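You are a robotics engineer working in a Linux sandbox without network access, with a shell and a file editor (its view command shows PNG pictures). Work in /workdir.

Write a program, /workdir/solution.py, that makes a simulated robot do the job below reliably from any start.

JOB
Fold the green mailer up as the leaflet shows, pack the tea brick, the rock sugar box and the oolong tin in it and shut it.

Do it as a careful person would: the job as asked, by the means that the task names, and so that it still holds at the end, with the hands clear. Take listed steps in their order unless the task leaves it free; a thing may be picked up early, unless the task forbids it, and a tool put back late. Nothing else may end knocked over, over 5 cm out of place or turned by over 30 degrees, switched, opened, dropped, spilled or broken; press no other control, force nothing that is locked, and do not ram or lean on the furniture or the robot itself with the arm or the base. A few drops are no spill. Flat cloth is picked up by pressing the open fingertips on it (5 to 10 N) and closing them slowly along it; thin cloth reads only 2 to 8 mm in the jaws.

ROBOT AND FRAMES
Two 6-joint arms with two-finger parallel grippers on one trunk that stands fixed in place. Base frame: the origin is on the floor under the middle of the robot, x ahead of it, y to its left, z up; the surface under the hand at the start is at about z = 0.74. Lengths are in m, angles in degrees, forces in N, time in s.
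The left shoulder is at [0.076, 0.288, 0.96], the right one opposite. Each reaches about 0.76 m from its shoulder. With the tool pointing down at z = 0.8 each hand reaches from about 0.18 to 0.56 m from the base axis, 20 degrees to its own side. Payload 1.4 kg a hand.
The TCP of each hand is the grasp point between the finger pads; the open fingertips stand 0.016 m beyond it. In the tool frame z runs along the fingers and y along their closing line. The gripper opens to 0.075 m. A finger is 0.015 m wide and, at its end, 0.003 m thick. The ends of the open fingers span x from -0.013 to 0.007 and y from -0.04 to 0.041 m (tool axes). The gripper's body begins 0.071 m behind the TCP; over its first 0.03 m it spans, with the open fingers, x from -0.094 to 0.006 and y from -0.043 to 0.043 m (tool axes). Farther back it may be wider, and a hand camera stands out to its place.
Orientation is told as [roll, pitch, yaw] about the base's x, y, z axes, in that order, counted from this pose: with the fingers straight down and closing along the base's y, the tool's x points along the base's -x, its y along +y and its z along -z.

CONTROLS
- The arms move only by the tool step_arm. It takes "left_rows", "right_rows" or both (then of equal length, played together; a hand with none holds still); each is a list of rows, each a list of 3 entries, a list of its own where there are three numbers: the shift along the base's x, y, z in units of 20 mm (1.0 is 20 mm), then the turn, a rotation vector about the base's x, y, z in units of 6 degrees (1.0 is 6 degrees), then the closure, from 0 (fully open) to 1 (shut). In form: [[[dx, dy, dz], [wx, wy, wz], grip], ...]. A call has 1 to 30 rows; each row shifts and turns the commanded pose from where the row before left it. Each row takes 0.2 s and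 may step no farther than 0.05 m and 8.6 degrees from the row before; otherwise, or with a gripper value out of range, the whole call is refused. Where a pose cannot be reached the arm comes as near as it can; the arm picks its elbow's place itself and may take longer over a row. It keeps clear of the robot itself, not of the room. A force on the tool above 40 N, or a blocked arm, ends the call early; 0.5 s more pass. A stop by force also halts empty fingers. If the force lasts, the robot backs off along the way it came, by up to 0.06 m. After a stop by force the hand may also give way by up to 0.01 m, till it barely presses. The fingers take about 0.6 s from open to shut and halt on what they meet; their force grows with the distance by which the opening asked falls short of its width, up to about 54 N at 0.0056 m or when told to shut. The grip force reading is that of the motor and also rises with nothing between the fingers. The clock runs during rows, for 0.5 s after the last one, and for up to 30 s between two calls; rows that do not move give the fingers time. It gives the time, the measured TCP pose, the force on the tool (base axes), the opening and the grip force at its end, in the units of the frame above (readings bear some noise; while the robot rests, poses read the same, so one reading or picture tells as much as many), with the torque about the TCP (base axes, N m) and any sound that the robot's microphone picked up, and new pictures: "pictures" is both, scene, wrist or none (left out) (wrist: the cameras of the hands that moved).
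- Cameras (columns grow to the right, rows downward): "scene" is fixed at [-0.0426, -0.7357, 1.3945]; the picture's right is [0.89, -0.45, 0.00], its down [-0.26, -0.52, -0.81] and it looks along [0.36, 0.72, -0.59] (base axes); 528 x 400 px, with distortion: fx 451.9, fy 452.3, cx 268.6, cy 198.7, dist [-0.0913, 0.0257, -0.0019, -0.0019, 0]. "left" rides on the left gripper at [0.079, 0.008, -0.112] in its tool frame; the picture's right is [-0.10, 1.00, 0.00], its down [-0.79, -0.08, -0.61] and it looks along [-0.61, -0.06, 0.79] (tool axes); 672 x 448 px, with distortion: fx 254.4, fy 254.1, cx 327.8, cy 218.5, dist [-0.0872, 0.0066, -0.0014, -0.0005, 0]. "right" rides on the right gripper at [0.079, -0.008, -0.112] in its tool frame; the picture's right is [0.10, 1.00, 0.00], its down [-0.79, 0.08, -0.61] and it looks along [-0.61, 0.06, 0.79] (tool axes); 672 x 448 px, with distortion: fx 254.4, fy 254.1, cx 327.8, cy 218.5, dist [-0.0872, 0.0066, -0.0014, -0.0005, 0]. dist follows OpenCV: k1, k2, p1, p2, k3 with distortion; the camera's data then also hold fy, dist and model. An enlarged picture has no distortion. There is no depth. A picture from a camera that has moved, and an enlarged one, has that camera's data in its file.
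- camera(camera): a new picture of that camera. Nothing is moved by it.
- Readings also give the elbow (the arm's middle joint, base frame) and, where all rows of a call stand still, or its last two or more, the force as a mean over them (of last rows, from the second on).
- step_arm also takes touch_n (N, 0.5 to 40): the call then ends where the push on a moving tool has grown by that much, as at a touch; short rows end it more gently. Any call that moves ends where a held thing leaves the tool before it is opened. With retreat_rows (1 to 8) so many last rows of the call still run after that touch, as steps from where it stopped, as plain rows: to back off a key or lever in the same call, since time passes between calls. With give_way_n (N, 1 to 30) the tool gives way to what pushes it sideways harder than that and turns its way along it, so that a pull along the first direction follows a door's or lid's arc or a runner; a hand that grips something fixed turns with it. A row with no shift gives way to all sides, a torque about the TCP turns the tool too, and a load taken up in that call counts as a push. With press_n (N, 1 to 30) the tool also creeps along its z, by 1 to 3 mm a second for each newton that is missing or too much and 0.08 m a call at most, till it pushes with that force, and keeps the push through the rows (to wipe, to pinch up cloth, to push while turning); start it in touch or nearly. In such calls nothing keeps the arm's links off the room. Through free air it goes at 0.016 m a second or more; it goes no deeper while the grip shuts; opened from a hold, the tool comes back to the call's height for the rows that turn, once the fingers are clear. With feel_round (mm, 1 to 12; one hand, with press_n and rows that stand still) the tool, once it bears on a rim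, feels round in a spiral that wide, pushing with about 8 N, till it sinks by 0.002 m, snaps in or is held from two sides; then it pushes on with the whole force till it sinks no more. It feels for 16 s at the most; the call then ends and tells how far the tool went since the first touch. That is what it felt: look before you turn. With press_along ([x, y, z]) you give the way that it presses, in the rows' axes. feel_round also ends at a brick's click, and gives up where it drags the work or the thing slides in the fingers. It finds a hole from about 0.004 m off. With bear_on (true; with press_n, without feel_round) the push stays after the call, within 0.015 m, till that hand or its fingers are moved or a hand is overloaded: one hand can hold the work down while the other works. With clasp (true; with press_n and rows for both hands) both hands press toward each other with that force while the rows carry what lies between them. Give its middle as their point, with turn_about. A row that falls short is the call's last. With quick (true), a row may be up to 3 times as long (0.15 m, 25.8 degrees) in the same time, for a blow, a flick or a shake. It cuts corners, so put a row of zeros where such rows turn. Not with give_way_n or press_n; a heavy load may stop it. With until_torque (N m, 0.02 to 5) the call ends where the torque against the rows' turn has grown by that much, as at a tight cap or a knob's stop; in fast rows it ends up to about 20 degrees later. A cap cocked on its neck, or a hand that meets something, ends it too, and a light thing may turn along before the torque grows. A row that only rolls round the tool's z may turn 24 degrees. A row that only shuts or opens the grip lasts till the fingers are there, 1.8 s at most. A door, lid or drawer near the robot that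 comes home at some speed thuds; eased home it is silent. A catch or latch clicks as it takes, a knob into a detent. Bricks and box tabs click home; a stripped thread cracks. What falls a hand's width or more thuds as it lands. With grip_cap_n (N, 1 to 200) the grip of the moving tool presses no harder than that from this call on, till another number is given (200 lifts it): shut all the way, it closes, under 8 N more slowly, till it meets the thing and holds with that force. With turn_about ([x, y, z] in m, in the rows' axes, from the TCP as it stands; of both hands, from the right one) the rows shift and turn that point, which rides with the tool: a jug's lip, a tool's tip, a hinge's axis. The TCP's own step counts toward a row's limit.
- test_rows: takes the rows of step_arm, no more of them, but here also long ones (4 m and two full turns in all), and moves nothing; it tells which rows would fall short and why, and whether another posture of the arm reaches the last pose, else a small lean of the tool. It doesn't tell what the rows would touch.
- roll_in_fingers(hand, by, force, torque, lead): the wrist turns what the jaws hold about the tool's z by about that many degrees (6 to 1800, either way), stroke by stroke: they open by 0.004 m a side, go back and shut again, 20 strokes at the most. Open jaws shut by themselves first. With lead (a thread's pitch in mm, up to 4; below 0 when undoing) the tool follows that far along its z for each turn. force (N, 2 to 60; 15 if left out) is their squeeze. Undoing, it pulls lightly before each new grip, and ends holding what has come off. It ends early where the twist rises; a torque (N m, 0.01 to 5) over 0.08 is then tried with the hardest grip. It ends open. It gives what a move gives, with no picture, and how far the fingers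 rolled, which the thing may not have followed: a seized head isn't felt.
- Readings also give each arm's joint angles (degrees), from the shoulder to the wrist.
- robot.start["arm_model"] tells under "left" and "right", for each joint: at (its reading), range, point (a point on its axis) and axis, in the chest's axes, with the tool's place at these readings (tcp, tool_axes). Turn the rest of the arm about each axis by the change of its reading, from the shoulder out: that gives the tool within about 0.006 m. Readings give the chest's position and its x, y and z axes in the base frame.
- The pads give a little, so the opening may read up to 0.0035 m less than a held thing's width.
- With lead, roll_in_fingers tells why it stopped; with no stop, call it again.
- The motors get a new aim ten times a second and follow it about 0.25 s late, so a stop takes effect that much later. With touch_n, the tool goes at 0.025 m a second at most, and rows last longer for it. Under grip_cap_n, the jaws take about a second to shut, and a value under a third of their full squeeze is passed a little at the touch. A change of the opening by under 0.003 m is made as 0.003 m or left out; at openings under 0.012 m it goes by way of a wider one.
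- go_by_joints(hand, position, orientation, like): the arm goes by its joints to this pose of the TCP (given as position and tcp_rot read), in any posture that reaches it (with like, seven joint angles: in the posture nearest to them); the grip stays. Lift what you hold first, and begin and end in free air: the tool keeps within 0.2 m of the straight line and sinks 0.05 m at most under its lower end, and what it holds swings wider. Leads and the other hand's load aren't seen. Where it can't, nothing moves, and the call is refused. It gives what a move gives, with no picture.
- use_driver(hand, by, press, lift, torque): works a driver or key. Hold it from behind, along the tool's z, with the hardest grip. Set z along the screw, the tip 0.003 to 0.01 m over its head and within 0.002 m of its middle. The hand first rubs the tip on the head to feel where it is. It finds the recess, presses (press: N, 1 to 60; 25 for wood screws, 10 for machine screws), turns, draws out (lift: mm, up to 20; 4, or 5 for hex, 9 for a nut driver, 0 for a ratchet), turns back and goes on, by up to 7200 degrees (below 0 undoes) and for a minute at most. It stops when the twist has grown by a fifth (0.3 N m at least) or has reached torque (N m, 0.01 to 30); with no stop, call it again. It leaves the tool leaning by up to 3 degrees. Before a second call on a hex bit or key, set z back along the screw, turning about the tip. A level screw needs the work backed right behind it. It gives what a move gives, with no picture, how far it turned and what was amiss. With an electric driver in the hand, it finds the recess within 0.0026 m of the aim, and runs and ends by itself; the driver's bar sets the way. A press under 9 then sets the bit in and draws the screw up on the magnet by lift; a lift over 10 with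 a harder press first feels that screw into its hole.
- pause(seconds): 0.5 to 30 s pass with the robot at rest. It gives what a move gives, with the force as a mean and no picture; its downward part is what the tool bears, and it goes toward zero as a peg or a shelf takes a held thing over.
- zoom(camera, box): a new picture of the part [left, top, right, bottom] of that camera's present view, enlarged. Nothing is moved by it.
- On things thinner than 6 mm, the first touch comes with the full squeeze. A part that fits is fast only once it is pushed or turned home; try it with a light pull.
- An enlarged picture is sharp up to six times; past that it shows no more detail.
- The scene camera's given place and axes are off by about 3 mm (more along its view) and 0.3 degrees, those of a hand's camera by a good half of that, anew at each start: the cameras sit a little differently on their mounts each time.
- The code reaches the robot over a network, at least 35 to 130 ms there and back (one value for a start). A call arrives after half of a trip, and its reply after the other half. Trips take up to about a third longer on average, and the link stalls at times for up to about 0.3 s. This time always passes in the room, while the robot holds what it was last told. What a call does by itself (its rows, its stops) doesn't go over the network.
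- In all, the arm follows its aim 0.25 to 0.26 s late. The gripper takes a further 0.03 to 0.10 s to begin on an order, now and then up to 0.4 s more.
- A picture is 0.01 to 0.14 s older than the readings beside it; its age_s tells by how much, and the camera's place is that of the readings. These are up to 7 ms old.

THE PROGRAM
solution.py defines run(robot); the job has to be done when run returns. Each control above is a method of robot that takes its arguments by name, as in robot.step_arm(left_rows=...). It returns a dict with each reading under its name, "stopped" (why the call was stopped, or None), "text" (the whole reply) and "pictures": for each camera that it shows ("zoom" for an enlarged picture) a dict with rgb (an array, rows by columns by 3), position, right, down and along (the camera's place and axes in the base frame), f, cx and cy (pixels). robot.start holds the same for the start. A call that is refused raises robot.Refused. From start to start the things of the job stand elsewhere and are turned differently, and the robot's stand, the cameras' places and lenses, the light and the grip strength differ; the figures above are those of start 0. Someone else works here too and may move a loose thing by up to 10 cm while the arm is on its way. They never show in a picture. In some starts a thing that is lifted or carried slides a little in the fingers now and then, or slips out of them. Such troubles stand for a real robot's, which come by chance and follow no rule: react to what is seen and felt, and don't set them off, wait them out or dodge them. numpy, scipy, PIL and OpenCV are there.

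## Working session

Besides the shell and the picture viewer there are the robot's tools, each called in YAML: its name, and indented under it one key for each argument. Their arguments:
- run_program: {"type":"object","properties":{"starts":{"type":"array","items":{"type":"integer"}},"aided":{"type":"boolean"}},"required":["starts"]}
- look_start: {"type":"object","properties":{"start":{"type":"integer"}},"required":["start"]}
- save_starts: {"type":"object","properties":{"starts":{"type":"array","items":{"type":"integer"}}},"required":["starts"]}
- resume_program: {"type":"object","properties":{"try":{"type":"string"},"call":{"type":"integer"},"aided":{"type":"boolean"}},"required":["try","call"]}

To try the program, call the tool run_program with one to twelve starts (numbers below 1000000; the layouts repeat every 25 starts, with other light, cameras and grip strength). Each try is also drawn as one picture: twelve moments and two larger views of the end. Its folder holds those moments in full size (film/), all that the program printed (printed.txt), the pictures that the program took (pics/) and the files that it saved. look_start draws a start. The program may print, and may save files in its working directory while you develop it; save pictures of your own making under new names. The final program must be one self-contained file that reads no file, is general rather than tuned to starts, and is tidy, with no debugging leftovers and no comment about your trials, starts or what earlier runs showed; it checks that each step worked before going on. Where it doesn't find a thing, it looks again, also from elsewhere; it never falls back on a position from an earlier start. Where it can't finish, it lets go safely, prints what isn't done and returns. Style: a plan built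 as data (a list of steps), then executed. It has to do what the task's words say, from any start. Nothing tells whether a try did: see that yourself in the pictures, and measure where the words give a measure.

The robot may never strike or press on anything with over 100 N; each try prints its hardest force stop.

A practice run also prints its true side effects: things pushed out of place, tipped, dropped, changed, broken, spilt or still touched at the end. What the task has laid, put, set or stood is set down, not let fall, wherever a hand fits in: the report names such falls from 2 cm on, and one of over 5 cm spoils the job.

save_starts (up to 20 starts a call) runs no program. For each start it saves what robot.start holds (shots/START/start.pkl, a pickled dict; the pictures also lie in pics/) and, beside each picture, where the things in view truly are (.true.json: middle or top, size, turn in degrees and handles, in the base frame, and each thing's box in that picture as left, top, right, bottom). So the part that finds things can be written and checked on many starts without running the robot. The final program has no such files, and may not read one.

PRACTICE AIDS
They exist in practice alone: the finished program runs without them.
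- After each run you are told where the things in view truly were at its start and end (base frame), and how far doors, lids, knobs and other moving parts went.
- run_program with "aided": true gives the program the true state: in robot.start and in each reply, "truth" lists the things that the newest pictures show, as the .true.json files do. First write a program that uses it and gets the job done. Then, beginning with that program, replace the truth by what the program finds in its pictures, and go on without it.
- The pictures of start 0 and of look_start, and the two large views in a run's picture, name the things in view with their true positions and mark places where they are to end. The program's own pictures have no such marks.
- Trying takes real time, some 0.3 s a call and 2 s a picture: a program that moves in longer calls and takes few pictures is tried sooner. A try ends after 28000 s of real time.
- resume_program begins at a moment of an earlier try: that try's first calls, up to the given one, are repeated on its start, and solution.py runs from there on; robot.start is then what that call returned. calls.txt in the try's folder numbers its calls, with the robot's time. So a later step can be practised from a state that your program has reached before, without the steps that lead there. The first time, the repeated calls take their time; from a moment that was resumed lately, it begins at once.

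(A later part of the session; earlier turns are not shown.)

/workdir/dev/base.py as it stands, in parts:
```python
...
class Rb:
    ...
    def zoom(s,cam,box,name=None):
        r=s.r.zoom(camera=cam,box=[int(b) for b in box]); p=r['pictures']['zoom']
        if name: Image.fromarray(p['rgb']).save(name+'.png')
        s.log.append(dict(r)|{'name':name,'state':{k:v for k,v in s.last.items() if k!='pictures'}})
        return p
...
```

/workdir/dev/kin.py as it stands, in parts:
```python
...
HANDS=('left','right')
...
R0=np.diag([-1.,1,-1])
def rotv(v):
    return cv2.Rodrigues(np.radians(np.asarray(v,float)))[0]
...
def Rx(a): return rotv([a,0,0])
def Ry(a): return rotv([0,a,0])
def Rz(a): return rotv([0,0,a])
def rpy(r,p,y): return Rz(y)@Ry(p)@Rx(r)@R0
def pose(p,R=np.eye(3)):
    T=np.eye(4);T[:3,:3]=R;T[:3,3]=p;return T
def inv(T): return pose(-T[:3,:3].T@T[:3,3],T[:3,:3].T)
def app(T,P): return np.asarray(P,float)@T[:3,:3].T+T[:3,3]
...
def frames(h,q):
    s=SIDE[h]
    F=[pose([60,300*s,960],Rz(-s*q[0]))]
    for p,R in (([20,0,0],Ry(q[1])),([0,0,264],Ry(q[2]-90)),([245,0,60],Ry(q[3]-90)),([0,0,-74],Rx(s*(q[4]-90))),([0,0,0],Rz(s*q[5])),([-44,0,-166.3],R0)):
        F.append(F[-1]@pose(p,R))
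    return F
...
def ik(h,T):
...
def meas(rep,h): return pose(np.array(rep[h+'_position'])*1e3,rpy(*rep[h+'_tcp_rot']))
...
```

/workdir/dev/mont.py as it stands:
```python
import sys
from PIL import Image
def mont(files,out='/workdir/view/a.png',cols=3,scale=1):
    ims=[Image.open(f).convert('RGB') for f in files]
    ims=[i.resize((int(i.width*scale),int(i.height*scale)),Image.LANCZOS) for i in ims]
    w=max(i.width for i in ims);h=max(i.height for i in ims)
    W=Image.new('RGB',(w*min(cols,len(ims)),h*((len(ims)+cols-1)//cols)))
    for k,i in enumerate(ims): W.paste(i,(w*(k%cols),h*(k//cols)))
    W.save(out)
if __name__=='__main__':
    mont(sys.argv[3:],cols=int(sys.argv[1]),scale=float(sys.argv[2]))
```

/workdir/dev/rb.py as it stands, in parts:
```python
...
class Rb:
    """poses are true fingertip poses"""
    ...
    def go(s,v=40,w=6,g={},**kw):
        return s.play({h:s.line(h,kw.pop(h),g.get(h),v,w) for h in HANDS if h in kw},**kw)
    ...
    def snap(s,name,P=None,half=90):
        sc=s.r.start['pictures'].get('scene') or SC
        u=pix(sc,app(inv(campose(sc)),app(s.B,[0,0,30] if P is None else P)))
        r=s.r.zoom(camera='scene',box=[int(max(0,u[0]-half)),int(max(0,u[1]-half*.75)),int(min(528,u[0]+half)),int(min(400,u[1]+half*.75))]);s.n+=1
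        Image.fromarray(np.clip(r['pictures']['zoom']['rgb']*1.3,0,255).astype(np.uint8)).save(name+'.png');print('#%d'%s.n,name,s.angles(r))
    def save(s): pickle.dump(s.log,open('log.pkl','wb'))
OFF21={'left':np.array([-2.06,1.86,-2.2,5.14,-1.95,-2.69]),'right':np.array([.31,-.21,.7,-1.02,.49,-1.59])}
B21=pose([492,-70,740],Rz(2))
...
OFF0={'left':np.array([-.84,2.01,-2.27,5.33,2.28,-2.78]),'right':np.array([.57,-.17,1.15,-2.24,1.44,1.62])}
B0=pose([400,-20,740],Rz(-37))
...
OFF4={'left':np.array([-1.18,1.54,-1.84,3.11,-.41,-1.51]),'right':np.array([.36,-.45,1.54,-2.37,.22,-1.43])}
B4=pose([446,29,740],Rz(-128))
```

```bash
cd /workdir; cat > dev/e7.py <<'E'
def run(robot):
    b=Rb(robot,OFF0);b.B=B0
    P=lambda x,y,z,R:b.B@pose([x,y,z],R)
    b.quiet=True
    b.pt['left']=np.array([0,-37.5,0])
    G=lambda x,z,r:P(x,0,z,Ry(-r)@rpy(0,0,-90))@pose([0,37.5,0])
    RH=Rx(30)@rpy(0,0,0)
    b.go(left=G(-235,110,12),right=P(20,-10,100,RH),g={'right':1})
    b.go(left=G(-232,30,12),right=P(20,-10,20,RH),hold=1)
    H=P(20,-10,-2,RH)
    b.go(right=H,left=G(-227,8,12),v=10,hold=1)
    b.go(right=(H,[0,0,-22]),left=G(-227,-2,12),hold=1)
    b.go(left=(G(-227,-3,12),[0,0,-3]),hold=1)
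    b.quiet=False
    b.go(left=[(G(-220,-3,12),[f,0,-3]) for f in np.linspace(1,4,4)],hold=1,v=5)
    def arc(a,rad,r,N=0):
        t=np.radians(a)
        return (G(-98-rad*np.cos(t),rad*np.sin(t)-2,r),[N*np.cos(t),0,-N*np.sin(t)*.5])
    b.go(left=[arc(a,122,12,4) for a in (0,2,4,6,8,10)],v=4,hold=1)
    b.go(left=[arc(a,122,12+(a-10)*3,4) for a in (12,14,16,18,20)],v=4,hold=1)
    b.snap('lift',[-140,0,20])
    b.go(left=[arc(20-(122-r)*.4,r,45,0) for r in (115,110,105,100)],v=4,hold=1)
    b.snap('in',[-140,0,20])
    for A in (20,40,60,80):
        b.go(left=[arc(a,100,45) for a in np.arange(10,A+1,5)],v=12,hold=1)
        b.go(left=[arc(a,100,45) for a in np.arange(A,5,-5)],v=12,hold=1)
    b.snap('end',[-140,0,20])
    b.r.pause(seconds=20);b.snap('end2',[-140,0,20])
    b.save()
E
cat dev/kin.py dev/rb.py dev/e7.py > solution.py; python3 - <<'E'
import json,glob,numpy as np,sys
sys.path.insert(0,'dev')
from kin import *
t=json.load(open(glob.glob('shots/21/pics/*scene.true.json')[0]))
th=t['things'] if isinstance(t,dict) else t
B=pose([492,-70,740],Rz(2))
for x in th:
    if 'axis' in x: print(x['name'][13:],[app(inv(B),np.array(h)*1e3).round() for h in x.get('handles',[])],x['shut_open'],{k:v for k,v in x.items() if k not in('name','centre','handles','moves','axis','pivot','now','shut_open','box')})
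E
```

```text
left back ear [array([-141.,   84.,    1.])] [90.0, 0.0] {}
left lid wing [array([-126.,  189.,    1.])] [90.0, 0.0] {}
left inner wall [array([-212.,    1.,    1.])] [90.0, 0.0] {}
left wall top [] [90.0, 0.0] {}
left outer wall [] [90.0, 0.0] {}
left front ear [array([-142.,  -82.,    1.])] [90.0, 0.0] {}
back wall [] [90.0, 0.0] {}
front wall [] [90.0, 0.0] {}
lid [] [90.0, 0.0] {}
tuck flap [array([  3., 274.,   1.])] [90.0, 0.0] {}
right front ear [array([141., -84.,   1.])] [90.0, 0.0] {}
```

run_program:
  starts: [0]
  aided: true

```text
start 0: the program ran to its end; ended at 44 s after 22 calls; force stops 0; side effects: gift is still touched; picture: runs/017_start0/film.png
truly, at the start (base frame, m): green mailer middle [0.4, -0.02, 0.741], turned -37.0 degrees; tea brick middle [0.267, -0.202, 0.749], turned -67.0 degrees; green mailer inside top [0.402, -0.017, 0.743], turned -37.0 degrees; rock sugar box middle [0.354, -0.346, 0.75], turned 63.0 degrees; oolong tin middle [0.271, 0.373, 0.75], turned -1.0 degrees; green mailer left back ear middle [0.354, 0.122, 0.741], turned to 0.0 degrees (shut 90.0, open 0.0); green mailer left outer wall middle [0.297, 0.056, 0.741], turned to -0.0 degrees (shut 90.0, open 0.0); green mailer left wall top middle [0.271, 0.075, 0.741], turned to 0.0 degrees (shut 90.0, open 0.0); green mailer left inner wall middle [0.246, 0.094, 0.741], turned to 0.0 degrees (shut 90.0, open 0.0); green mailer back wall middle [0.452, 0.051, 0.741], turned to -0.0 degrees (shut 90.0, open 0.0); green mailer left front ear middle [0.251, -0.018, 0.741], turned to -0.0 degrees (shut 90.0, open 0.0); green mailer left lid wing middle [0.417, 0.185, 0.741], turned to 0.0 degrees (shut 90.0, open 0.0);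 green mailer front wall middle [0.347, -0.091, 0.741], turned to 0.0 degrees (shut 90.0, open 0.0); green mailer lid middle [0.504, 0.12, 0.741], turned to -0.0 degrees (shut 90.0, open 0.0); green mailer right back ear middle [0.548, -0.023, 0.741], turned to 0.0 degrees (shut 90.0, open 0.0); green mailer tuck flap middle [0.553, 0.186, 0.741], turned to -0.0 degrees (shut 90.0, open 0.0)
truly, at the end (base frame, m): green mailer middle [0.4, -0.02, 0.741], turned -37.0 degrees; tea brick middle [0.267, -0.202, 0.749], turned -67.0 degrees; green mailer inside top [0.402, -0.017, 0.743], turned -37.0 degrees; rock sugar box middle [0.354, -0.346, 0.75], turned 63.0 degrees; oolong tin middle [0.271, 0.373, 0.75], turned -1.0 degrees; green mailer front wall middle [0.347, -0.091, 0.741], turned to 0.0 degrees (shut 90.0, open 0.0); green mailer left outer wall middle [0.297, 0.056, 0.741], turned to -0.0 degrees (shut 90.0, open 0.0); green mailer left wall top middle [0.271, 0.075, 0.741], turned to -0.0 degrees (shut 90.0, open 0.0); green mailer right outer wall middle [0.502, -0.096, 0.741], turned to -0.0 degrees (shut 90.0, open 0.0); green mailer left inner wall middle [0.246, 0.094, 0.741], turned to 0.0 degrees (shut 90.0, open 0.0); green mailer right front ear middle [0.445, -0.162, 0.741], turned to -0.0 degrees (shut 90.0, open 0.0); green mailer back wall middle [0.452, 0.051, 0.741], turned to -0.0 degrees (shut 90.0, open 0.0); green mailer left back ear middle [0.354, 0.122, 0.742], turned to 0.0 degrees (shut 90.0, open 0.0); green mailer left front ear middle [0.251, -0.018, 0.741], turned to -0.0 degrees (shut 90.0, open 0.0); green mailer right wall top middle [0.528, -0.115, 0.741], turned to 0.0 degrees (shut 90.0, open 0.0); green mailer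 right back ear middle [0.548, -0.023, 0.742], turned to 0.0 degrees (shut 90.0, open 0.0)
truly, parts that move: green mailer left back ear turns from 90 (shut) to 0 (open) degrees: 0 at the start, 0 to 0 on the way, 0 at the end; green mailer left outer wall turns from 90 (shut) to 0 (open) degrees: -0 at the start, -0 to -0 on the way, -0 at the end; green mailer left wall top turns from 90 (shut) to 0 (open) degrees: 0 at the start, 0 to 0 on the way, -0 at the end; green mailer left inner wall turns from 90 (shut) to 0 (open) degrees: 0 at the start, 0 to 0 on the way, 0 at the end; green mailer back wall turns from 90 (shut) to 0 (open) degrees: -0 at the start, -0 to -0 on the way, -0 at the end; green mailer left front ear turns from 90 (shut) to 0 (open) degrees: -0 at the start, -0 to -0 on the way, -0 at the end; green mailer left lid wing turns from 90 (shut) to 0 (open) degrees: 0 at the start, 0 to 0 on the way, 0 at the end; green mailer front wall turns from 90 (shut) to 0 (open) degrees: 0 at the start, 0 to 0 on the way, 0 at the end
[-0.2 -0.4  0.1] w 75.0 |  box[0. 0. 1.] y-37.0 t0
#9 lift  box[0. 0. 1.] y-37.0 t0
STOP None ["left hand out of reach, approached as far as the arm can: row 3 (row 3: the arm would meet the robot's body; short by 0.005 m and 1.0 degrees)"]
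#10 l aim [-129.6  -14.2   84. ] err [0. 0. 0.] F [1.  0.  0.6] w 75.0 |  box[0. 0. 1.] y-37.0 t0
#11 in  box[0. 0. 1.] y-37.0 t0
STOP None ["left hand out of reach, approached as far as the arm can: row 1 (row 1: the arm would meet the robot's body; short by 0.011 m and 2.0 degrees)"]
#12 l aim [-129.6  -14.1   84. ] err [0. 0. 0.] F [0.2 0.  0. ] w 75.0 |  box[0. 0. 1.] y-37.0 t0
STOP None ["left hand out of reach, approached as far as the arm can: row 1 (row 1: the arm would meet the robot's body; short by 0.012 m and 3.0 degrees)"]
#13 l aim [-129.6  -14.1   84. ] err [0. 0. 0.] F [ 0.  -0.2 -0.2] w 75.0 |  box[0. 0. 1.] y-37.0 t0
STOP None ["left hand out of reach, approached as far as the arm can: row 1 (row 1: the arm would meet the robot's body; short by 0.01 m and 2.0 degrees)"]
#14 l aim [-129.6  -14.1   84. ] err [0. 0. 0.] F [ 0.2  0.5 -0.1] w 75.0 |  box[0. 0. 1.] y-37.0 t0
STOP None ["left hand out of reach, approached as far as the arm can: row 1 (row 1: the arm would meet the robot's body; short by 0.009 m and 4.0 degrees)"]
#15 l aim [-130.8  -13.8   83.9] err [0. 0. 0.] F [ 0.1  0.2 -0.9] w 75.0 |  box[0. 0. 1.] y-37.0 t0
STOP None ["left hand out of reach, approached as far as the arm can: row 1 (row 1: the arm would meet the robot's body; short by 0.013 m and 2.0 degrees)"]
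#16 l aim [-130.8  -13.8   83.9] err [0. 0. 0.] F [ 0.9  1.3 -0.4] w 75.0 |  box[0. 0. 1.] y-37.0 t0
STOP None ["left hand out of reach, approached as far as the arm can: row 5 (row 5: the arm would meet the robot's body; short by 0.005 m and 0.0 degrees)"]
#17 l aim [-131.2    0.1  105.3] err [0. 0. 0.] F [-0.5  0.8  0.1] w 75.0 |  box[0. 0. 1.] y-37.0 t0
STOP None ["left hand out of reach, approached as far as the arm can: row 1 (row 1: the arm would meet the robot's body; short by 0.011 m and 0.0 degrees)"]
#18 l aim [-131.2   -0.2  105.3] err [0. 0. 0.] F [ 1.4  0.3 -0.2] w 75.0 |  box[0. 0. 1.] y-37.0 t0
STOP None ["left hand out of reach, approached as far as the arm can: row 10 (row 10: the arm would meet the robot's body; short by 0.005 m and 0.0 degrees)"]
#19 l aim [-131.3   -0.3  104.4] err [0. 0. 0.] F [-0.1  0.6  1.1] w 75.0 |  box[0. 0. 1.] y-37.0 t0
#20 end  box[0. 0. 1.] y-37.0 t0
#21 end2  box[0. 0. 1.] y-37.0 t0
```

```bash
cd /workdir; head -14 runs/017_start0/printed.txt | cut -c1-250; grep -n "meet" runs/*/printed.txt | grep -v "other arm" | cut -c1-200 | head -5; python3 - <<'E'
import pickle
d=pickle.load(open('shots/0/start.pkl','rb'))
print(d.keys()); print(d['arm_model'].keys()); print(d['text'][:3000] if 'text' in d else '')
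E
```

```text
STOP None ["left hand out of reach, approached as far as the arm can: row 2 (row 2: the arm would meet the robot's body; short by 0.02 m and 0.0 degrees)"]
STOP None ["left hand out of reach, approached as far as the arm can: row 1 (row 1: the arm would meet the robot's body; short by 0.009 m and 0.0 degrees)"]
STOP None ["left hand out of reach, approached as far as the arm can: row 1 (row 1: the arm would meet the robot's body; short by 0.026 m and 0.0 degrees)"]
STOP None ["left hand out of reach, approached as far as the arm can: row 1 (row 1: the arm would meet the robot's body; short by 0.028 m and 0.0 degrees)"]
STOP None ["left hand out of reach, approached as far as the arm can: row 1 (row 1: the arm would meet the robot's body; short by 0.01 m and 1.0 degrees)"]
#6 l aim [-196.3    0.    87.2] err [0. 0. 0.] F [ 0.2 -0.1  0.4] w 75.0 |  box[0. 0. 1.] y-37.0 t0
STOP None ["left hand out of reach, approached as far as the arm can: row 6 (row 6: the arm would meet the robot's body; short by 0.004 m and 0.0 degrees)"]
#7 l aim [-164.5   -7.9   78.1] err [0. 0. 0.] F [-0.1 -0.1  0.4] w 75.0 |  box[0. 0. 1.] y-37.0 t0
STOP None ["left hand out of reach, approached as far as the arm can: row 6 (row 6: the arm would meet the robot's body; short by 0.004 m and 0.0 degrees)"]
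#8 l aim [-139.9  -13.    77.8] err [0. 0. 0.] F [-0.2 -0.4  0.1] w 75.0 |  box[0. 0. 1.] y-37.0 t0
#9 lift  box[0. 0. 1.] y-37.0 t0
STOP None ["left hand out of reach, approached as far as the arm can: row 3 (row 3: the arm would meet the robot's body; short by 0.005 m and 1.0 degrees)"]
#10 l aim [-129.6  -14.2   84. ] err [0. 0. 0.] F [1.  0.  0.6] w 75.0 |  box[0. 0. 1.] y-37.0 t0
#11 in  box[0. 0. 1.] y-37.0 t0
runs/017_start0/printed.txt:1:STOP None ["left hand out of reach, approached as far as the arm can: row 2 (row 2: the arm would meet the robot's body; short by 0.02 m and 0.0 degrees)"]
runs/017_start0/printed.txt:2:STOP None ["left hand out of reach, approached as far as the arm can: row 1 (row 1: the arm would meet the robot's body; short by 0.009 m and 0.0 degrees)"]
runs/017_start0/printed.txt:3:STOP None ["left hand out of reach, approached as far as the arm can: row 1 (row 1: the arm would meet the robot's body; short by 0.026 m and 0.0 degrees)"]
runs/017_start0/printed.txt:4:STOP None ["left hand out of reach, approached as far as the arm can: row 1 (row 1: the arm would meet the robot's body; short by 0.028 m and 0.0 degrees)"]
runs/017_start0/printed.txt:5:STOP None ["left hand out of reach, approached as far as the arm can: row 1 (row 1: the arm would meet the robot's body; short by 0.01 m and 1.0 degrees)"]
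dict_keys(['stopped', 'text', 'time', 'left_position', 'left_tcp_rot', 'left_ft_force', 'left_wrist_torque', 'left_gripper_width', 'left_finger_force', 'left_joint angles', 'left_elbow', 'right_position', 'right_tcp_rot', 'right_ft_force', 'right_wrist_torque', 'right_gripper_width', 'right_finger_force', 'right_joint angles', 'right_elbow', 'chest position', 'chest axes', 'pictures', 'arm_model'])
dict_keys(['left', 'right'])
time: 0.0
left_position: [0.3269, 0.0707, 0.9533]
left_tcp_rot: [-0.7, -0.4, -0.1]
left_ft_force: [0.0, -0.4, -0.1]
left_wrist_torque: [-0.02, -0.02, -0.01]
left_gripper_width: 0.075
left_finger_force: 0.2
left_joint angles: [36.2, 24.9, 0.0, 80.1, 74.3, 89.6, 36.1]
left_elbow: [0.1659, 0.2229, 1.1999]
right_position: [0.2781, -0.1852, 1.0207]
right_tcp_rot: [0.1, 0.1, -0.2]
right_ft_force: [-0.5, 0.5, 0.6]
right_wrist_torque: [-0.02, 0.02, 0.01]
right_gripper_width: 0.075
right_finger_force: 0.0
right_joint angles: [23.5, 3.7, 0.0, 91.5, 84.9, 89.8, 23.7]
right_elbow: [0.094, -0.285, 1.2228]
chest position: [-0.0001, 0.0001, 0.9601]
chest axes: [[1.0, -0.0002, 0.0], [0.0002, 1.0, 0.0], [0.0, 0.0, 1.0]]
```

View /workdir/runs/017_start0/film.png

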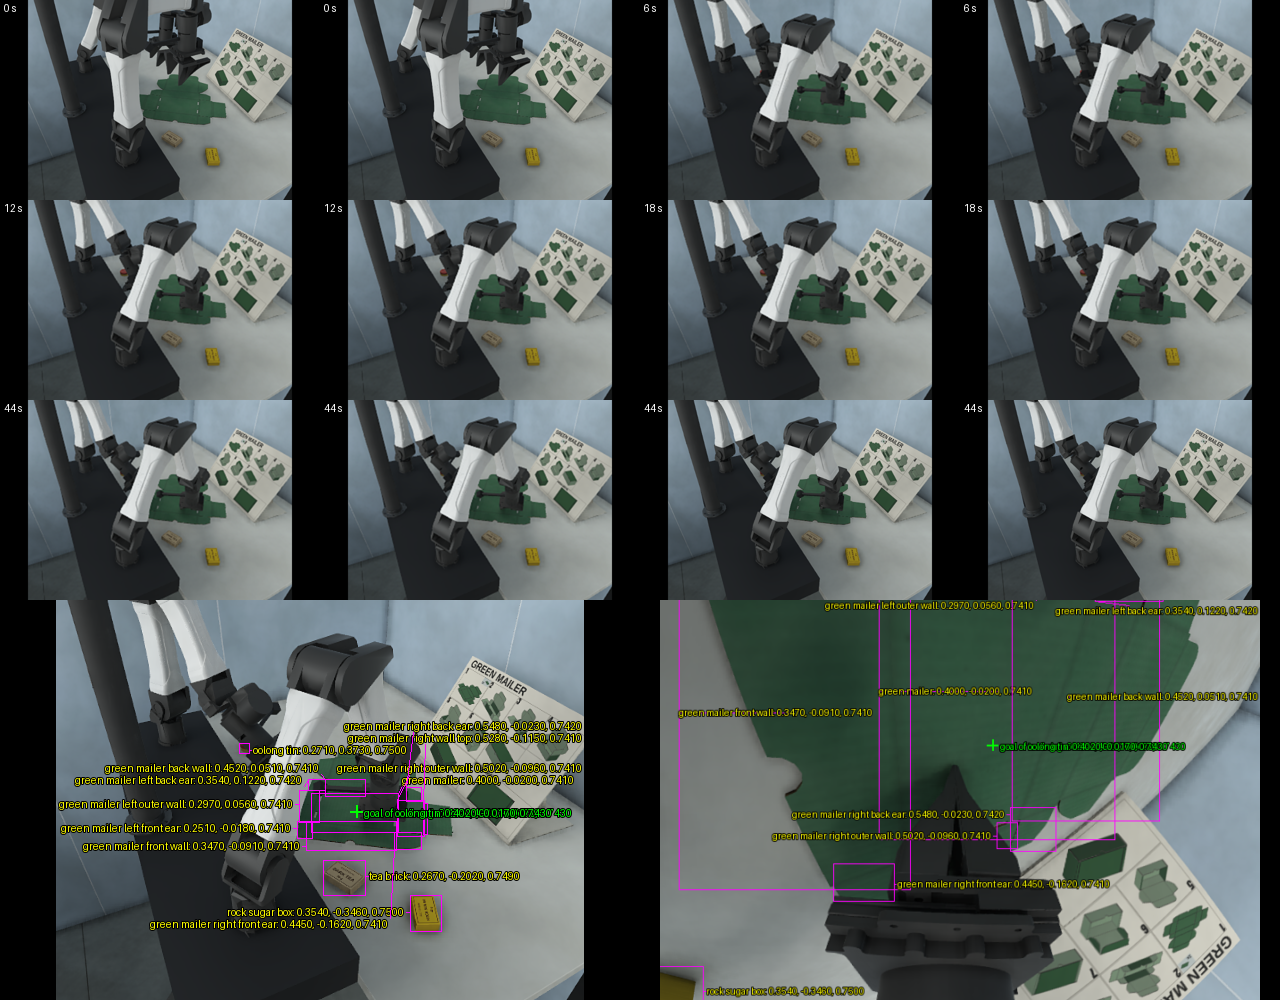

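```bash
cd /workdir; cat > dev/mock.py <<'E'
import sys,pickle,numpy as np
ns={};exec(open('/workdir/solution.py').read(),ns);globals().update(ns)
class M:
    def __init__(s,k):
        s.start=pickle.load(open(f'/workdir/shots/{k}/start.pkl','rb'));s.T={h:meas(s.start,h) for h in HANDS};s.m={h:99 for h in HANDS};s.wx={h:999 for h in HANDS};s.d=999
    def rep(s):
        r=dict(s.start)
        for h in HANDS:
            r[h+'_position']=s.T[h][:3,3]/1e3;r[h+'_tcp_rot']=Rot.from_matrix(s.T[h][:3,:3]@R0).as_euler('xyz',degrees=True)
        r['pictures']=dict(r['pictures'],zoom=r['pictures']['scene'])
        return r
    def step_arm(s,**k):
        for i in range(30):
            for h in HANDS:
                R=k.get(h+'_rows',[])
                if i<len(R):
                    d,w,g=R[i];s.T[h]=pose(s.T[h][:3,3]+20*np.array(d),rotv(6*np.array(w))@s.T[h][:3,:3])
                    q,m=ik(h,s.T[h]);s.m[h]=min(s.m[h],m);s.wx[h]=min(s.wx[h],frames(h,q)[3][0,3])
            s.d=min(s.d,np.linalg.norm(app(s.T['left'],[-44,0,-120])-app(s.T['right'],[-44,0,-120])))
        return s.rep()
    def __getattr__(s,n): return lambda **k:s.rep()
import os;os.chdir('/tmp')
m=M(int(sys.argv[1]))
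import io,contextlib
o=io.StringIO()
with contextlib.redirect_stdout(o): run(m)
print(*[l for l in o.getvalue().split('\n') if 'LIMIT' in l][::5][:8],sep='\n')
print('margin',m.m,'wrist x',m.wx,'hands apart',m.d)
E
cat > dev/e7.py <<'E'
def run(robot):
    b=Rb(robot,OFF4);b.B=B4
    P=lambda x,y,z,R:b.B@pose([x,y,z],R)
    b.quiet=True
    b.pt['right']=np.array([0,-37.5,0])
    G=lambda x,z,r:P(x,0,z,Ry(r)@rpy(0,0,90))@pose([0,37.5,0])
    RH=Ry(-25)@Rx(25)@rpy(0,0,90)
    b.go(right=G(235,110,12),left=P(0,0,100,RH),g={'left':1})
    b.go(right=G(232,30,12),left=P(0,0,20,RH),hold=1)
    H=P(0,0,-2,RH)
    b.go(left=H,right=G(227,8,12),v=10,hold=1)
    b.go(left=(H,[0,0,-22]),right=G(227,-2,12),hold=1)
    b.go(right=(G(227,-3,12),[0,0,-3]),hold=1)
    b.quiet=False
    b.go(right=[(G(220,-3,12),[-f,0,-3]) for f in np.linspace(1,4,4)],hold=1,v=5)
    def arc(a,rad,r,N=0):
        t=np.radians(a)
        return (G(98+rad*np.cos(t),rad*np.sin(t)-2,r),[-N*np.cos(t),0,-N*np.sin(t)*.5])
    b.go(right=[arc(a,122,12,4) for a in (0,2,4,6,8,10)],v=4,hold=1)
    b.go(right=[arc(a,122,12+(a-10)*3,4) for a in (12,14,16,18,20)],v=4,hold=1)
    b.snap('lift',[140,0,20])
    b.go(right=[arc(20-(122-r)*.4,r,45,0) for r in (115,110,105,100)],v=4,hold=1)
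    b.snap('in',[140,0,20])
    for A in (20,40,60,80):
        b.go(right=[arc(a,100,45) for a in np.arange(10,A+1,5)],v=12,hold=1)
        b.go(right=[arc(a,100,45) for a in np.arange(A,5,-5)],v=12,hold=1)
    b.snap('end',[140,0,20])
    b.r.pause(seconds=20);b.snap('end2',[140,0,20])
    b.save()
E
cat dev/kin.py dev/rb.py dev/e7.py > solution.py; python3 dev/mock.py 4
```

```text
margin {'left': np.float64(13.170325294899285), 'right': np.float64(20.55481703098819)} wrist x {'left': np.float64(312.34982285041394), 'right': np.float64(250.86120699748085)} hands apart 231.3327816980061
```

run_program:
  starts: [4]
  aided: true

```text
start 4: the program ran to its end; ended at 60 s after 22 calls; force stops 0; side effects: gift is still touched; picture: runs/018_start4/film.png
truly, at the start (base frame, m): green mailer middle [0.446, 0.029, 0.741], turned -128.0 degrees; tea brick middle [0.437, -0.287, 0.749], turned -113.0 degrees; green mailer inside top [0.449, 0.027, 0.743], turned -128.0 degrees; rock sugar box middle [0.363, -0.252, 0.75], turned 88.0 degrees; oolong tin middle [0.494, 0.299, 0.75], turned -98.0 degrees; green mailer right inner wall middle [0.329, -0.123, 0.741], turned to 0.0 degrees (shut 90.0, open 0.0); green mailer right wall top middle [0.348, -0.097, 0.741], turned to 0.0 degrees (shut 90.0, open 0.0); green mailer right outer wall middle [0.368, -0.072, 0.741], turned to -0.0 degrees (shut 90.0, open 0.0); green mailer right front ear middle [0.303, -0.014, 0.741], turned to -0.0 degrees (shut 90.0, open 0.0); green mailer right back ear middle [0.441, -0.119, 0.741], turned to 0.0 degrees (shut 90.0, open 0.0); green mailer front wall middle [0.376, 0.083, 0.741], turned to 0.0 degrees (shut 90.0, open 0.0); green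 mailer right lid wing middle [0.519, -0.163, 0.741], turned to 0.0 degrees (shut 90.0, open 0.0); green mailer back wall middle [0.516, -0.024, 0.741], turned to -0.0 degrees (shut 90.0, open 0.0); green mailer left front ear middle [0.451, 0.178, 0.741], turned to -0.0 degrees (shut 90.0, open 0.0); green mailer lid middle [0.584, -0.077, 0.741], turned to -0.0 degrees (shut 90.0, open 0.0); green mailer left outer wall middle [0.523, 0.131, 0.741], turned to -0.0 degrees (shut 90.0, open 0.0)
truly, at the end (base frame, m): green mailer middle [0.446, 0.03, 0.741], turned -128.0 degrees; tea brick middle [0.437, -0.287, 0.749], turned -113.0 degrees; green mailer inside top [0.449, 0.027, 0.743], turned -128.0 degrees; rock sugar box middle [0.363, -0.252, 0.75], turned 88.0 degrees; oolong tin middle [0.494, 0.299, 0.75], turned -98.0 degrees; green mailer right inner wall middle [0.329, -0.122, 0.742], turned to -0.0 degrees (shut 90.0, open 0.0); green mailer right wall top middle [0.348, -0.097, 0.742], turned to -0.2 degrees (shut 90.0, open 0.0); green mailer right outer wall middle [0.368, -0.072, 0.742], turned to 0.1 degrees (shut 90.0, open 0.0); green mailer front wall middle [0.376, 0.083, 0.742], turned to 0.0 degrees (shut 90.0, open 0.0); green mailer back wall middle [0.516, -0.024, 0.741], turned to 0.0 degrees (shut 90.0, open 0.0); green mailer right front ear middle [0.303, -0.014, 0.742], turned to 0.0 degrees (shut 90.0, open 0.0); green mailer right back ear middle [0.441, -0.119, 0.742], turned to 0.0 degrees (shut 90.0, open 0.0); green mailer left outer wall middle [0.523, 0.131, 0.742], turned to 0.0 degrees (shut 90.0, open 0.0); green mailer left front ear middle [0.451, 0.178, 0.742], turned to 0.0 degrees (shut 90.0, open 0.0); green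 mailer left back ear middle [0.588, 0.073, 0.742], turned to 0.0 degrees (shut 90.0, open 0.0); green mailer left wall top middle [0.543, 0.156, 0.742], turned to -0.0 degrees (shut 90.0, open 0.0)
truly, parts that move: green mailer right inner wall turns from 90 (shut) to 0 (open) degrees: 0 at the start, 0 to 8.5 on the way, -0 at the end; green mailer right wall top turns from 90 (shut) to 0 (open) degrees: 0 at the start, -0.2 to 9.3 on the way, -0.2 at the end; green mailer right outer wall turns from 90 (shut) to 0 (open) degrees: -0 at the start, -0 to 11.4 on the way, 0.1 at the end; green mailer right front ear turns from 90 (shut) to 0 (open) degrees: -0 at the start, -0 to -0 on the way, 0 at the end; green mailer right back ear turns from 90 (shut) to 0 (open) degrees: 0 at the start, 0 to 0 on the way, 0 at the end; green mailer front wall turns from 90 (shut) to 0 (open) degrees: 0 at the start, 0 to 0 on the way, 0 at the end; green mailer right lid wing turns from 90 (shut) to 0 (open) degrees: 0 at the start, 0 to 0 on the way, 0 at the end; green mailer back wall turns from 90 (shut) to 0 (open) degrees: -0 at the start, -0 to -0 on the way, 0 at the end
#6 r aim [183.3   0.    4.8] err [-1.9  3.5  1.5] F [3.3 1.1 3. ] w 74.9 |  box[-1. -1.  1.] y-128.0 t0
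#7 r aim [181.5   0.   27. ] err [-2.3  4.  -1.1] F [ 3.5 -0.2  0.3] w 74.9 | riw=4 row=5 rwt=4 box[-1. -1.  1.] y-128.0 t0
#8 r aim [184.8   0.   64.8] err [-2.8  3.2 -0.1] F [2.3 0.  0. ] w 74.9 | riw=8 row=11 rwt=9 box[-1. -1.  1.] y-128.0 t0
#9 lift riw=8 row=11 rwt=9 box[-1. -1.  1.] y-128.0 t0
#10 r aim [169.6   0.   43.9] err [ 1.8  0.6 -0.2] F [ 0.5 -0.2  1.3] w 74.9 |  box[-1. -1.  1.] y-128.0 t0
#11 in  box[-1. -1.  1.] y-128.0 t0
#12 r aim [165.5   0.   58.7] err [ 2.2  0.4 -2. ] F [ 0.6  0.5 -0.4] w 74.9 |  box[-1. -1.  1.] y-128.0 t0
#13 r aim [170.    0.   41.9] err [-1.3  0.9  1. ] F [-0.2  0.2  0.5] w 74.9 |  box[-1. -1.  1.] y-128.0 t0
#14 r aim [148.1   0.   88.8] err [ 0.9 -0.5 -0.8] F [ 0.2 -0.5  0.6] w 74.9 |  box[-1. -1.  1.] y-128.0 t0
#15 r aim [170.    0.   41.9] err [-0.9  0.2  0.4] F [0.6 1.2 0.3] w 74.9 |  box[-1. -1.  1.] y-128.0 t0
#16 r aim [121.5   0.  111.1] err [-0.2  0.6  0.7] F [ 0.5 -0.6 -0.4] w 74.9 |  box[-1. -1.  1.] y-128.0 t0
#17 r aim [170.    0.   41.9] err [-0.2 -0.2  0. ] F [-0.2 -0.1 -0.3] w 74.9 |  box[-1. -1.  1.] y-128.0 t0
#18 r aim [ 88.8   0.  123. ] err [0.3 0.3 1.2] F [ 0.2 -0.5 -1.4] w 74.9 |  box[-1. -1.  1.] y-128.0 t0
#19 r aim [170.    0.   41.9] err [ 0.6 -1.  -0.5] F [-0.  -1.6  0.9] w 74.9 |  box[-1. -1.  1.] y-128.0 t0
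#20 end  box[-1. -1.  1.] y-128.0 t0
#21 end2  box[-1. -1.  1.] y-128.0 t0
```

```bash
cd /workdir; python3 dev/mont.py 2 1.2 runs/018_start4/lift.png runs/018_start4/in.png
```

```text
(no output)
```

View /workdir/view/a.png

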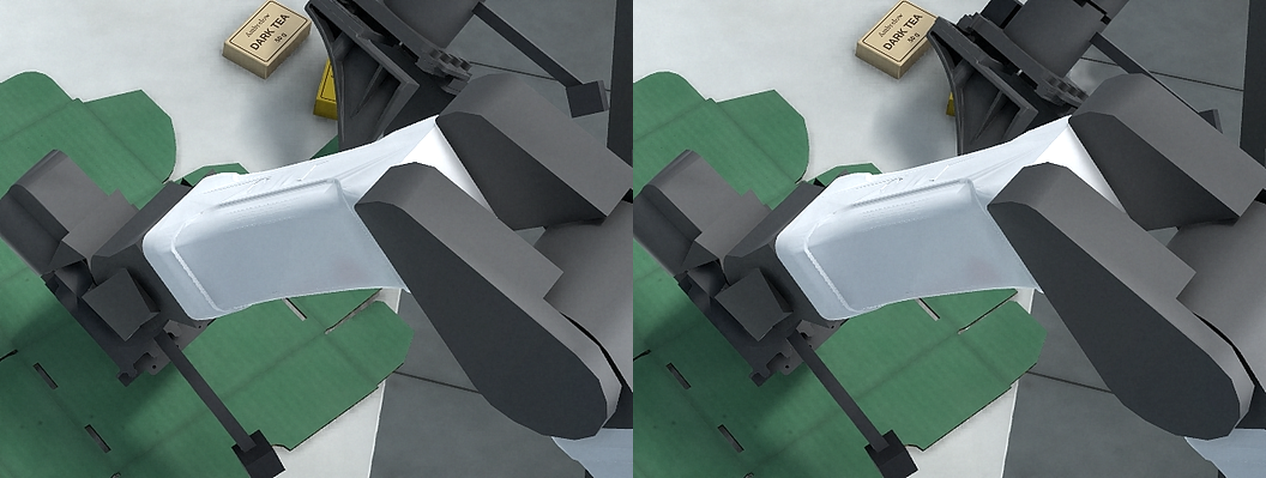

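```bash
cd /workdir; python3 - <<'E'
s=open('dev/e7.py').read()
a=s.index("    b.snap('lift'");z=s.index("    b.snap('end'")
s=s[:a]+'''    wpic(b,'right','w0')
    for i,(x,z) in enumerate(((205,42),(197,44),(189,46),(180,48))):
        b.go(right=(G(x,z,45),[-3,0,0]),v=4,hold=1);wpic(b,'right','w%d'%(i+1))
    for A in (40,60,80):
        b.go(right=[arc(a,90,45) for a in np.arange(30,A+1,5)],v=12,hold=1)
        b.go(right=[arc(a,90,45) for a in np.arange(A,5,-5)],v=12,hold=1)
'''+s[z:]
open('dev/e7.py','w').write(s)
E
cat >> dev/rb.py <<'E'
def wpic(b,h,name,box=(178,60,478,260)):
    r=b.r.zoom(camera=h,box=list(box));b.n+=1
    Image.fromarray(np.clip(r['pictures']['zoom']['rgb']*1.3,0,255).astype(np.uint8)).save(name+'.png')
E
cat dev/kin.py dev/rb.py dev/e7.py > solution.py; python3 dev/mock.py 4
```

```text
margin {'left': np.float64(13.170325294899285), 'right': np.float64(20.55481703098819)} wrist x {'left': np.float64(312.34982285041394), 'right': np.float64(254.8203051167622)} hands apart 231.3327816980061
```

run_program:
  starts: [4]
  aided: true

```text
start 4: the program ran to its end; ended at 59 s after 26 calls; force stops 0; side effects: gift is still touched; picture: runs/019_start4/film.png
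truly, at the start (base frame, m): green mailer middle [0.446, 0.029, 0.741], turned -128.0 degrees; tea brick middle [0.437, -0.287, 0.749], turned -113.0 degrees; green mailer inside top [0.449, 0.027, 0.743], turned -128.0 degrees; rock sugar box middle [0.363, -0.252, 0.75], turned 88.0 degrees; oolong tin middle [0.494, 0.299, 0.75], turned -98.0 degrees; green mailer right inner wall middle [0.329, -0.123, 0.741], turned to 0.0 degrees (shut 90.0, open 0.0); green mailer right wall top middle [0.348, -0.097, 0.741], turned to 0.0 degrees (shut 90.0, open 0.0); green mailer right outer wall middle [0.368, -0.072, 0.741], turned to -0.0 degrees (shut 90.0, open 0.0); green mailer right front ear middle [0.303, -0.014, 0.741], turned to -0.0 degrees (shut 90.0, open 0.0); green mailer right back ear middle [0.441, -0.119, 0.741], turned to 0.0 degrees (shut 90.0, open 0.0); green mailer front wall middle [0.376, 0.083, 0.741], turned to 0.0 degrees (shut 90.0, open 0.0); green mailer right lid wing middle [0.519, -0.163, 0.741], turned to 0.0 degrees (shut 90.0, open 0.0); green mailer back wall middle [0.516, -0.024, 0.741], turned to -0.0 degrees (shut 90.0, open 0.0); green mailer left front ear middle [0.451, 0.178, 0.741], turned to -0.0 degrees (shut 90.0, open 0.0); green mailer lid middle [0.584, -0.077, 0.741], turned to -0.0 degrees (shut 90.0, open 0.0); green mailer left outer wall middle [0.523, 0.131, 0.741], turned to -0.0 degrees (shut 90.0, open 0.0)
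truly, at the end (base frame, m): green mailer middle [0.446, 0.03, 0.741], turned -128.0 degrees; tea brick middle [0.437, -0.287, 0.749], turned -113.0 degrees; green mailer inside top [0.449, 0.027, 0.743], turned -128.0 degrees; rock sugar box middle [0.363, -0.252, 0.75], turned 88.0 degrees; oolong tin middle [0.494, 0.299, 0.75], turned -98.0 degrees; green mailer right inner wall middle [0.338, -0.111, 0.78], turned to 30.4 degrees (shut 90.0, open 0.0); green mailer right wall top middle [0.349, -0.096, 0.755], turned to 14.6 degrees (shut 90.0, open 0.0); green mailer right outer wall middle [0.369, -0.071, 0.747], turned to 11.8 degrees (shut 90.0, open 0.0); green mailer front wall middle [0.376, 0.083, 0.742], turned to 0.0 degrees (shut 90.0, open 0.0); green mailer back wall middle [0.516, -0.024, 0.742], turned to 0.0 degrees (shut 90.0, open 0.0); green mailer right front ear middle [0.303, -0.013, 0.742], turned to 0.0 degrees (shut 90.0, open 0.0); green mailer right back ear middle [0.441, -0.119, 0.742], turned to 0.0 degrees (shut 90.0, open 0.0); green mailer left outer wall middle [0.523, 0.131, 0.742], turned to 0.0 degrees (shut 90.0, open 0.0); green mailer left front ear middle [0.451, 0.179, 0.742], turned to 0.0 degrees (shut 90.0, open 0.0); green mailer left back ear middle [0.588, 0.073, 0.742], turned to 0.0 degrees (shut 90.0, open 0.0); green mailer left wall top middle [0.543, 0.156, 0.742], turned to -0.0 degrees (shut 90.0, open 0.0)
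truly, parts that move: green mailer right inner wall turns from 90 (shut) to 0 (open) degrees: 0 at the start, 0 to 60.7 on the way, 30.4 at the end; green mailer right wall top turns from 90 (shut) to 0 (open) degrees: 0 at the start, 0 to 31.8 on the way, 14.6 at the end; green mailer right outer wall turns from 90 (shut) to 0 (open) degrees: -0 at the start, -0 to 30.7 on the way, 11.8 at the end; green mailer right front ear turns from 90 (shut) to 0 (open) degrees: -0 at the start, -0 to -0 on the way, 0 at the end; green mailer right back ear turns from 90 (shut) to 0 (open) degrees: 0 at the start, 0 to 0 on the way, 0 at the end; green mailer front wall turns from 90 (shut) to 0 (open) degrees: 0 at the start, 0 to 0 on the way, 0 at the end; green mailer right lid wing turns from 90 (shut) to 0 (open) degrees: 0 at the start, 0 to 0 on the way, 0 at the end; green mailer back wall turns from 90 (shut) to 0 (open) degrees: -0 at the start, -0 to -0 on the way, 0 at the end
#6 r aim [183.3   0.    4.8] err [-2.4  3.   1.6] F [5.5 1.2 3.9] w 74.9 |  box[-1. -1.  1.] y-128.0 t0
#7 r aim [181.5   0.   27. ] err [-2.1  3.6 -1.7] F [ 3.1 -0.5 -1.2] w 74.9 | riw=4 row=5 rwt=4 box[-1. -1.  1.] y-128.0 t0
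#8 r aim [184.8   0.   64.8] err [-2.8  2.5  0.1] F [ 2.  -0.1  0.4] w 74.9 | riw=8 row=12 rwt=9 box[-1. -1.  1.] y-128.0 t0
#10 r aim [178.5   0.   68.5] err [ 2.6  2.5 -1.3] F [3.6 1.1 1.3] w 74.9 | riw=12 row=9 rwt=12 box[-1. -1.  1.] y-128.0 t0
#12 r aim [170.5   0.   70.5] err [ 6.8  2.5 -3.9] F [5.1 0.8 2.5] w 74.9 | riw=15 row=4 rwt=21 box[-1. -1.  1.] y-128.0 t0
#14 r aim [162.5   0.   72.5] err [ 5.8  2.5 -0.1] F [9.7 1.5 7.6] w 74.9 | riw=21 rwt=31 box[-1. -1.  1.] y-128.0 t0
#16 r aim [153.5   0.   74.5] err [-7.1  2.2 10.6] F [ 3.1 -0.9  2.3] w 74.9 | riw=48 rwt=32 box[-1. -1.  1.] y-128.0 t0
#18 r aim [140.4   0.   82.4] err [-1.5  2.5  2.8] F [2.2 1.4 0.4] w 74.9 | riw=57 rwt=30 box[-1. -1.  1.] y-128.0 t0
#19 r aim [160.1   0.   40.1] err [-0.9 -0.9  3.4] F [-0.2  0.4  0.5] w 74.9 | riw=28 row=1 rwt=14 box[-1. -1.  1.] y-128.0 t0
#20 r aim [116.5   0.  102.5] err [  9.7  -2.1 -10.2] F [ 1.5  0.  -1.3] w 74.9 | riw=48 row=22 rwt=25 box[-1. -1.  1.] y-128.0 t0
#21 r aim [160.1   0.   40.1] err [-0.5  0.3  0.1] F [-1.2  0.2  0.4] w 74.9 | riw=28 row=7 rwt=14 box[-1. -1.  1.] y-128.0 t0
#22 r aim [ 87.1   0.  113.1] err [ 7.3 -2.3 -5.4] F [ 2.   1.5 -0.3] w 74.9 | riw=61 row=31 rwt=31 box[-1. -1.  1.] y-128.0 t0
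#23 r aim [160.1   0.   40.1] err [-1.2 -0.2  1.4] F [ 0.8 -0.   0.6] w 74.9 | riw=30 row=12 rwt=15 box[-1. -1.  1.] y-128.0 t0
#24 end riw=30 row=12 rwt=15 box[-1. -1.  1.] y-128.0 t0
#25 end2 riw=30 row=12 rwt=15 box[-1. -1.  1.] y-128.0 t0
```

```bash
cd /workdir; cd runs/019_start4; python3 ../../dev/mont.py 3 0.65 w0.png w1.png w2.png w3.png w4.png end.png; ls film
```

```text
00_0s.png
01_5s.png
02_5s.png
03_13s.png
04_18s.png
05_25s.png
06_25s.png
07_31s.png
08_38s.png
09_59s.png
10_59s.png
11_59s.png
```

View /workdir/view/a.png

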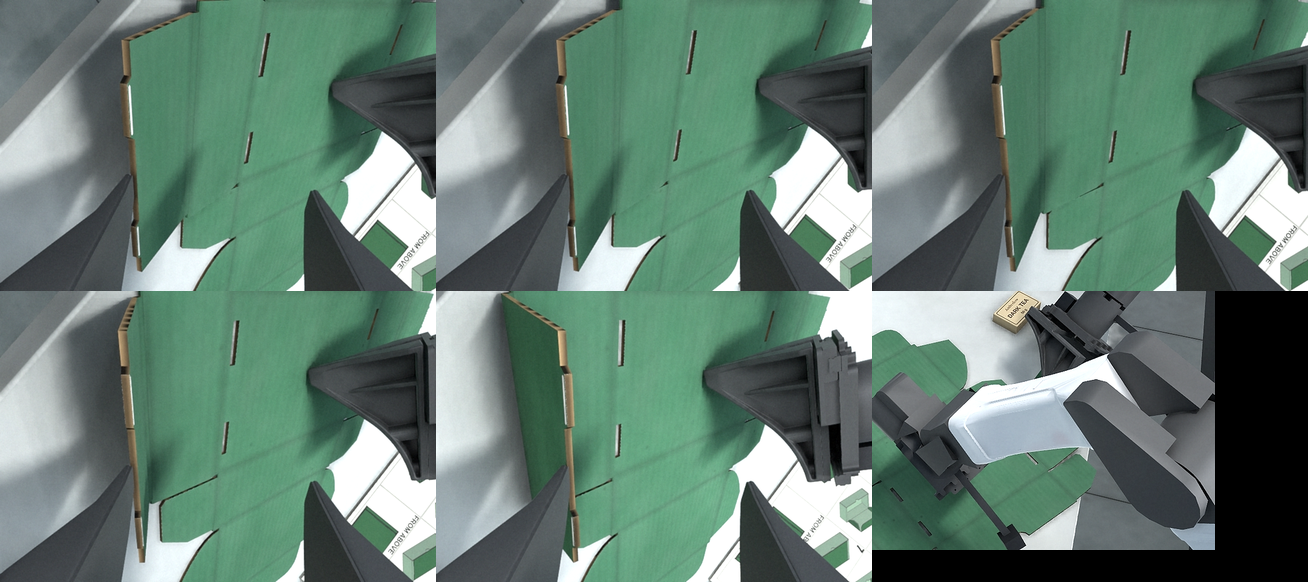

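```bash
cd /workdir
cat > dev/e8.py <<'E'
def run(robot):
    b=Rb(robot,OFF21);b.B=B21
    P=lambda x,y,z,R:b.B@pose([x,y,z],R)
    b.quiet=True
    b.pt['right']=np.array([0,-37.5,0])
    x=-30
    G=lambda y,z,r:P(x,y,z,Rx(r)@Ry(-10)@rpy(0,0,0))@pose([0,37.5,0])
    RH=Rx(-35)@Ry(-15)@rpy(0,0,0)
    b.go(right=G(-135,110,12),left=P(-30,40,100,RH),g={'left':1})
    b.go(right=G(-130,30,12),left=P(-30,40,20,RH),hold=1)
    H=P(-30,40,-2,RH)
    b.go(left=H,right=G(-123,8,12),v=10,hold=1)
    b.go(left=(H,[0,0,-26]),right=G(-123,-2,12),hold=1)
    b.go(right=(G(-123,-3,12),[0,0,-3]),hold=1)
    b.quiet=False
    N=17
    b.go(right=[(G(-117,-3,12),[0,f,-4]) for f in np.linspace(1,N,6)],left=[(H,[0,-f*.6,-26]) for f in np.linspace(1,N,6)],hold=1,v=5)
    def arc(a,rad,r,N=0,Ft=0):
        t=np.radians(a)
        return (G(-59-rad*np.cos(t),rad*np.sin(t)-1,r),[0,N*np.cos(t)+Ft*np.sin(t),-N*np.sin(t)+Ft*np.cos(t)])
    b.go(right=[arc(a,58,12-a*.5,N,min(a*.25,2+a*.09)) for a in (0,7,14,21,28,35)],v=10,hold=1)
    wpic(b,'right','w0')
    b.go(right=[arc(35,75,0)],left=(H,[0,0,-26]),v=10,hold=1)
    wpic(b,'right','w1')
    b.save()
E
cat dev/kin.py dev/rb.py dev/e8.py > solution.py; python3 dev/mock.py 21
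```

```text
margin {'left': np.float64(22.58363620041709), 'right': np.float64(14.786226168966323)} wrist x {'left': np.float64(328.29237277315883), 'right': np.float64(394.2506740809072)} hands apart 196.14276183359559
```

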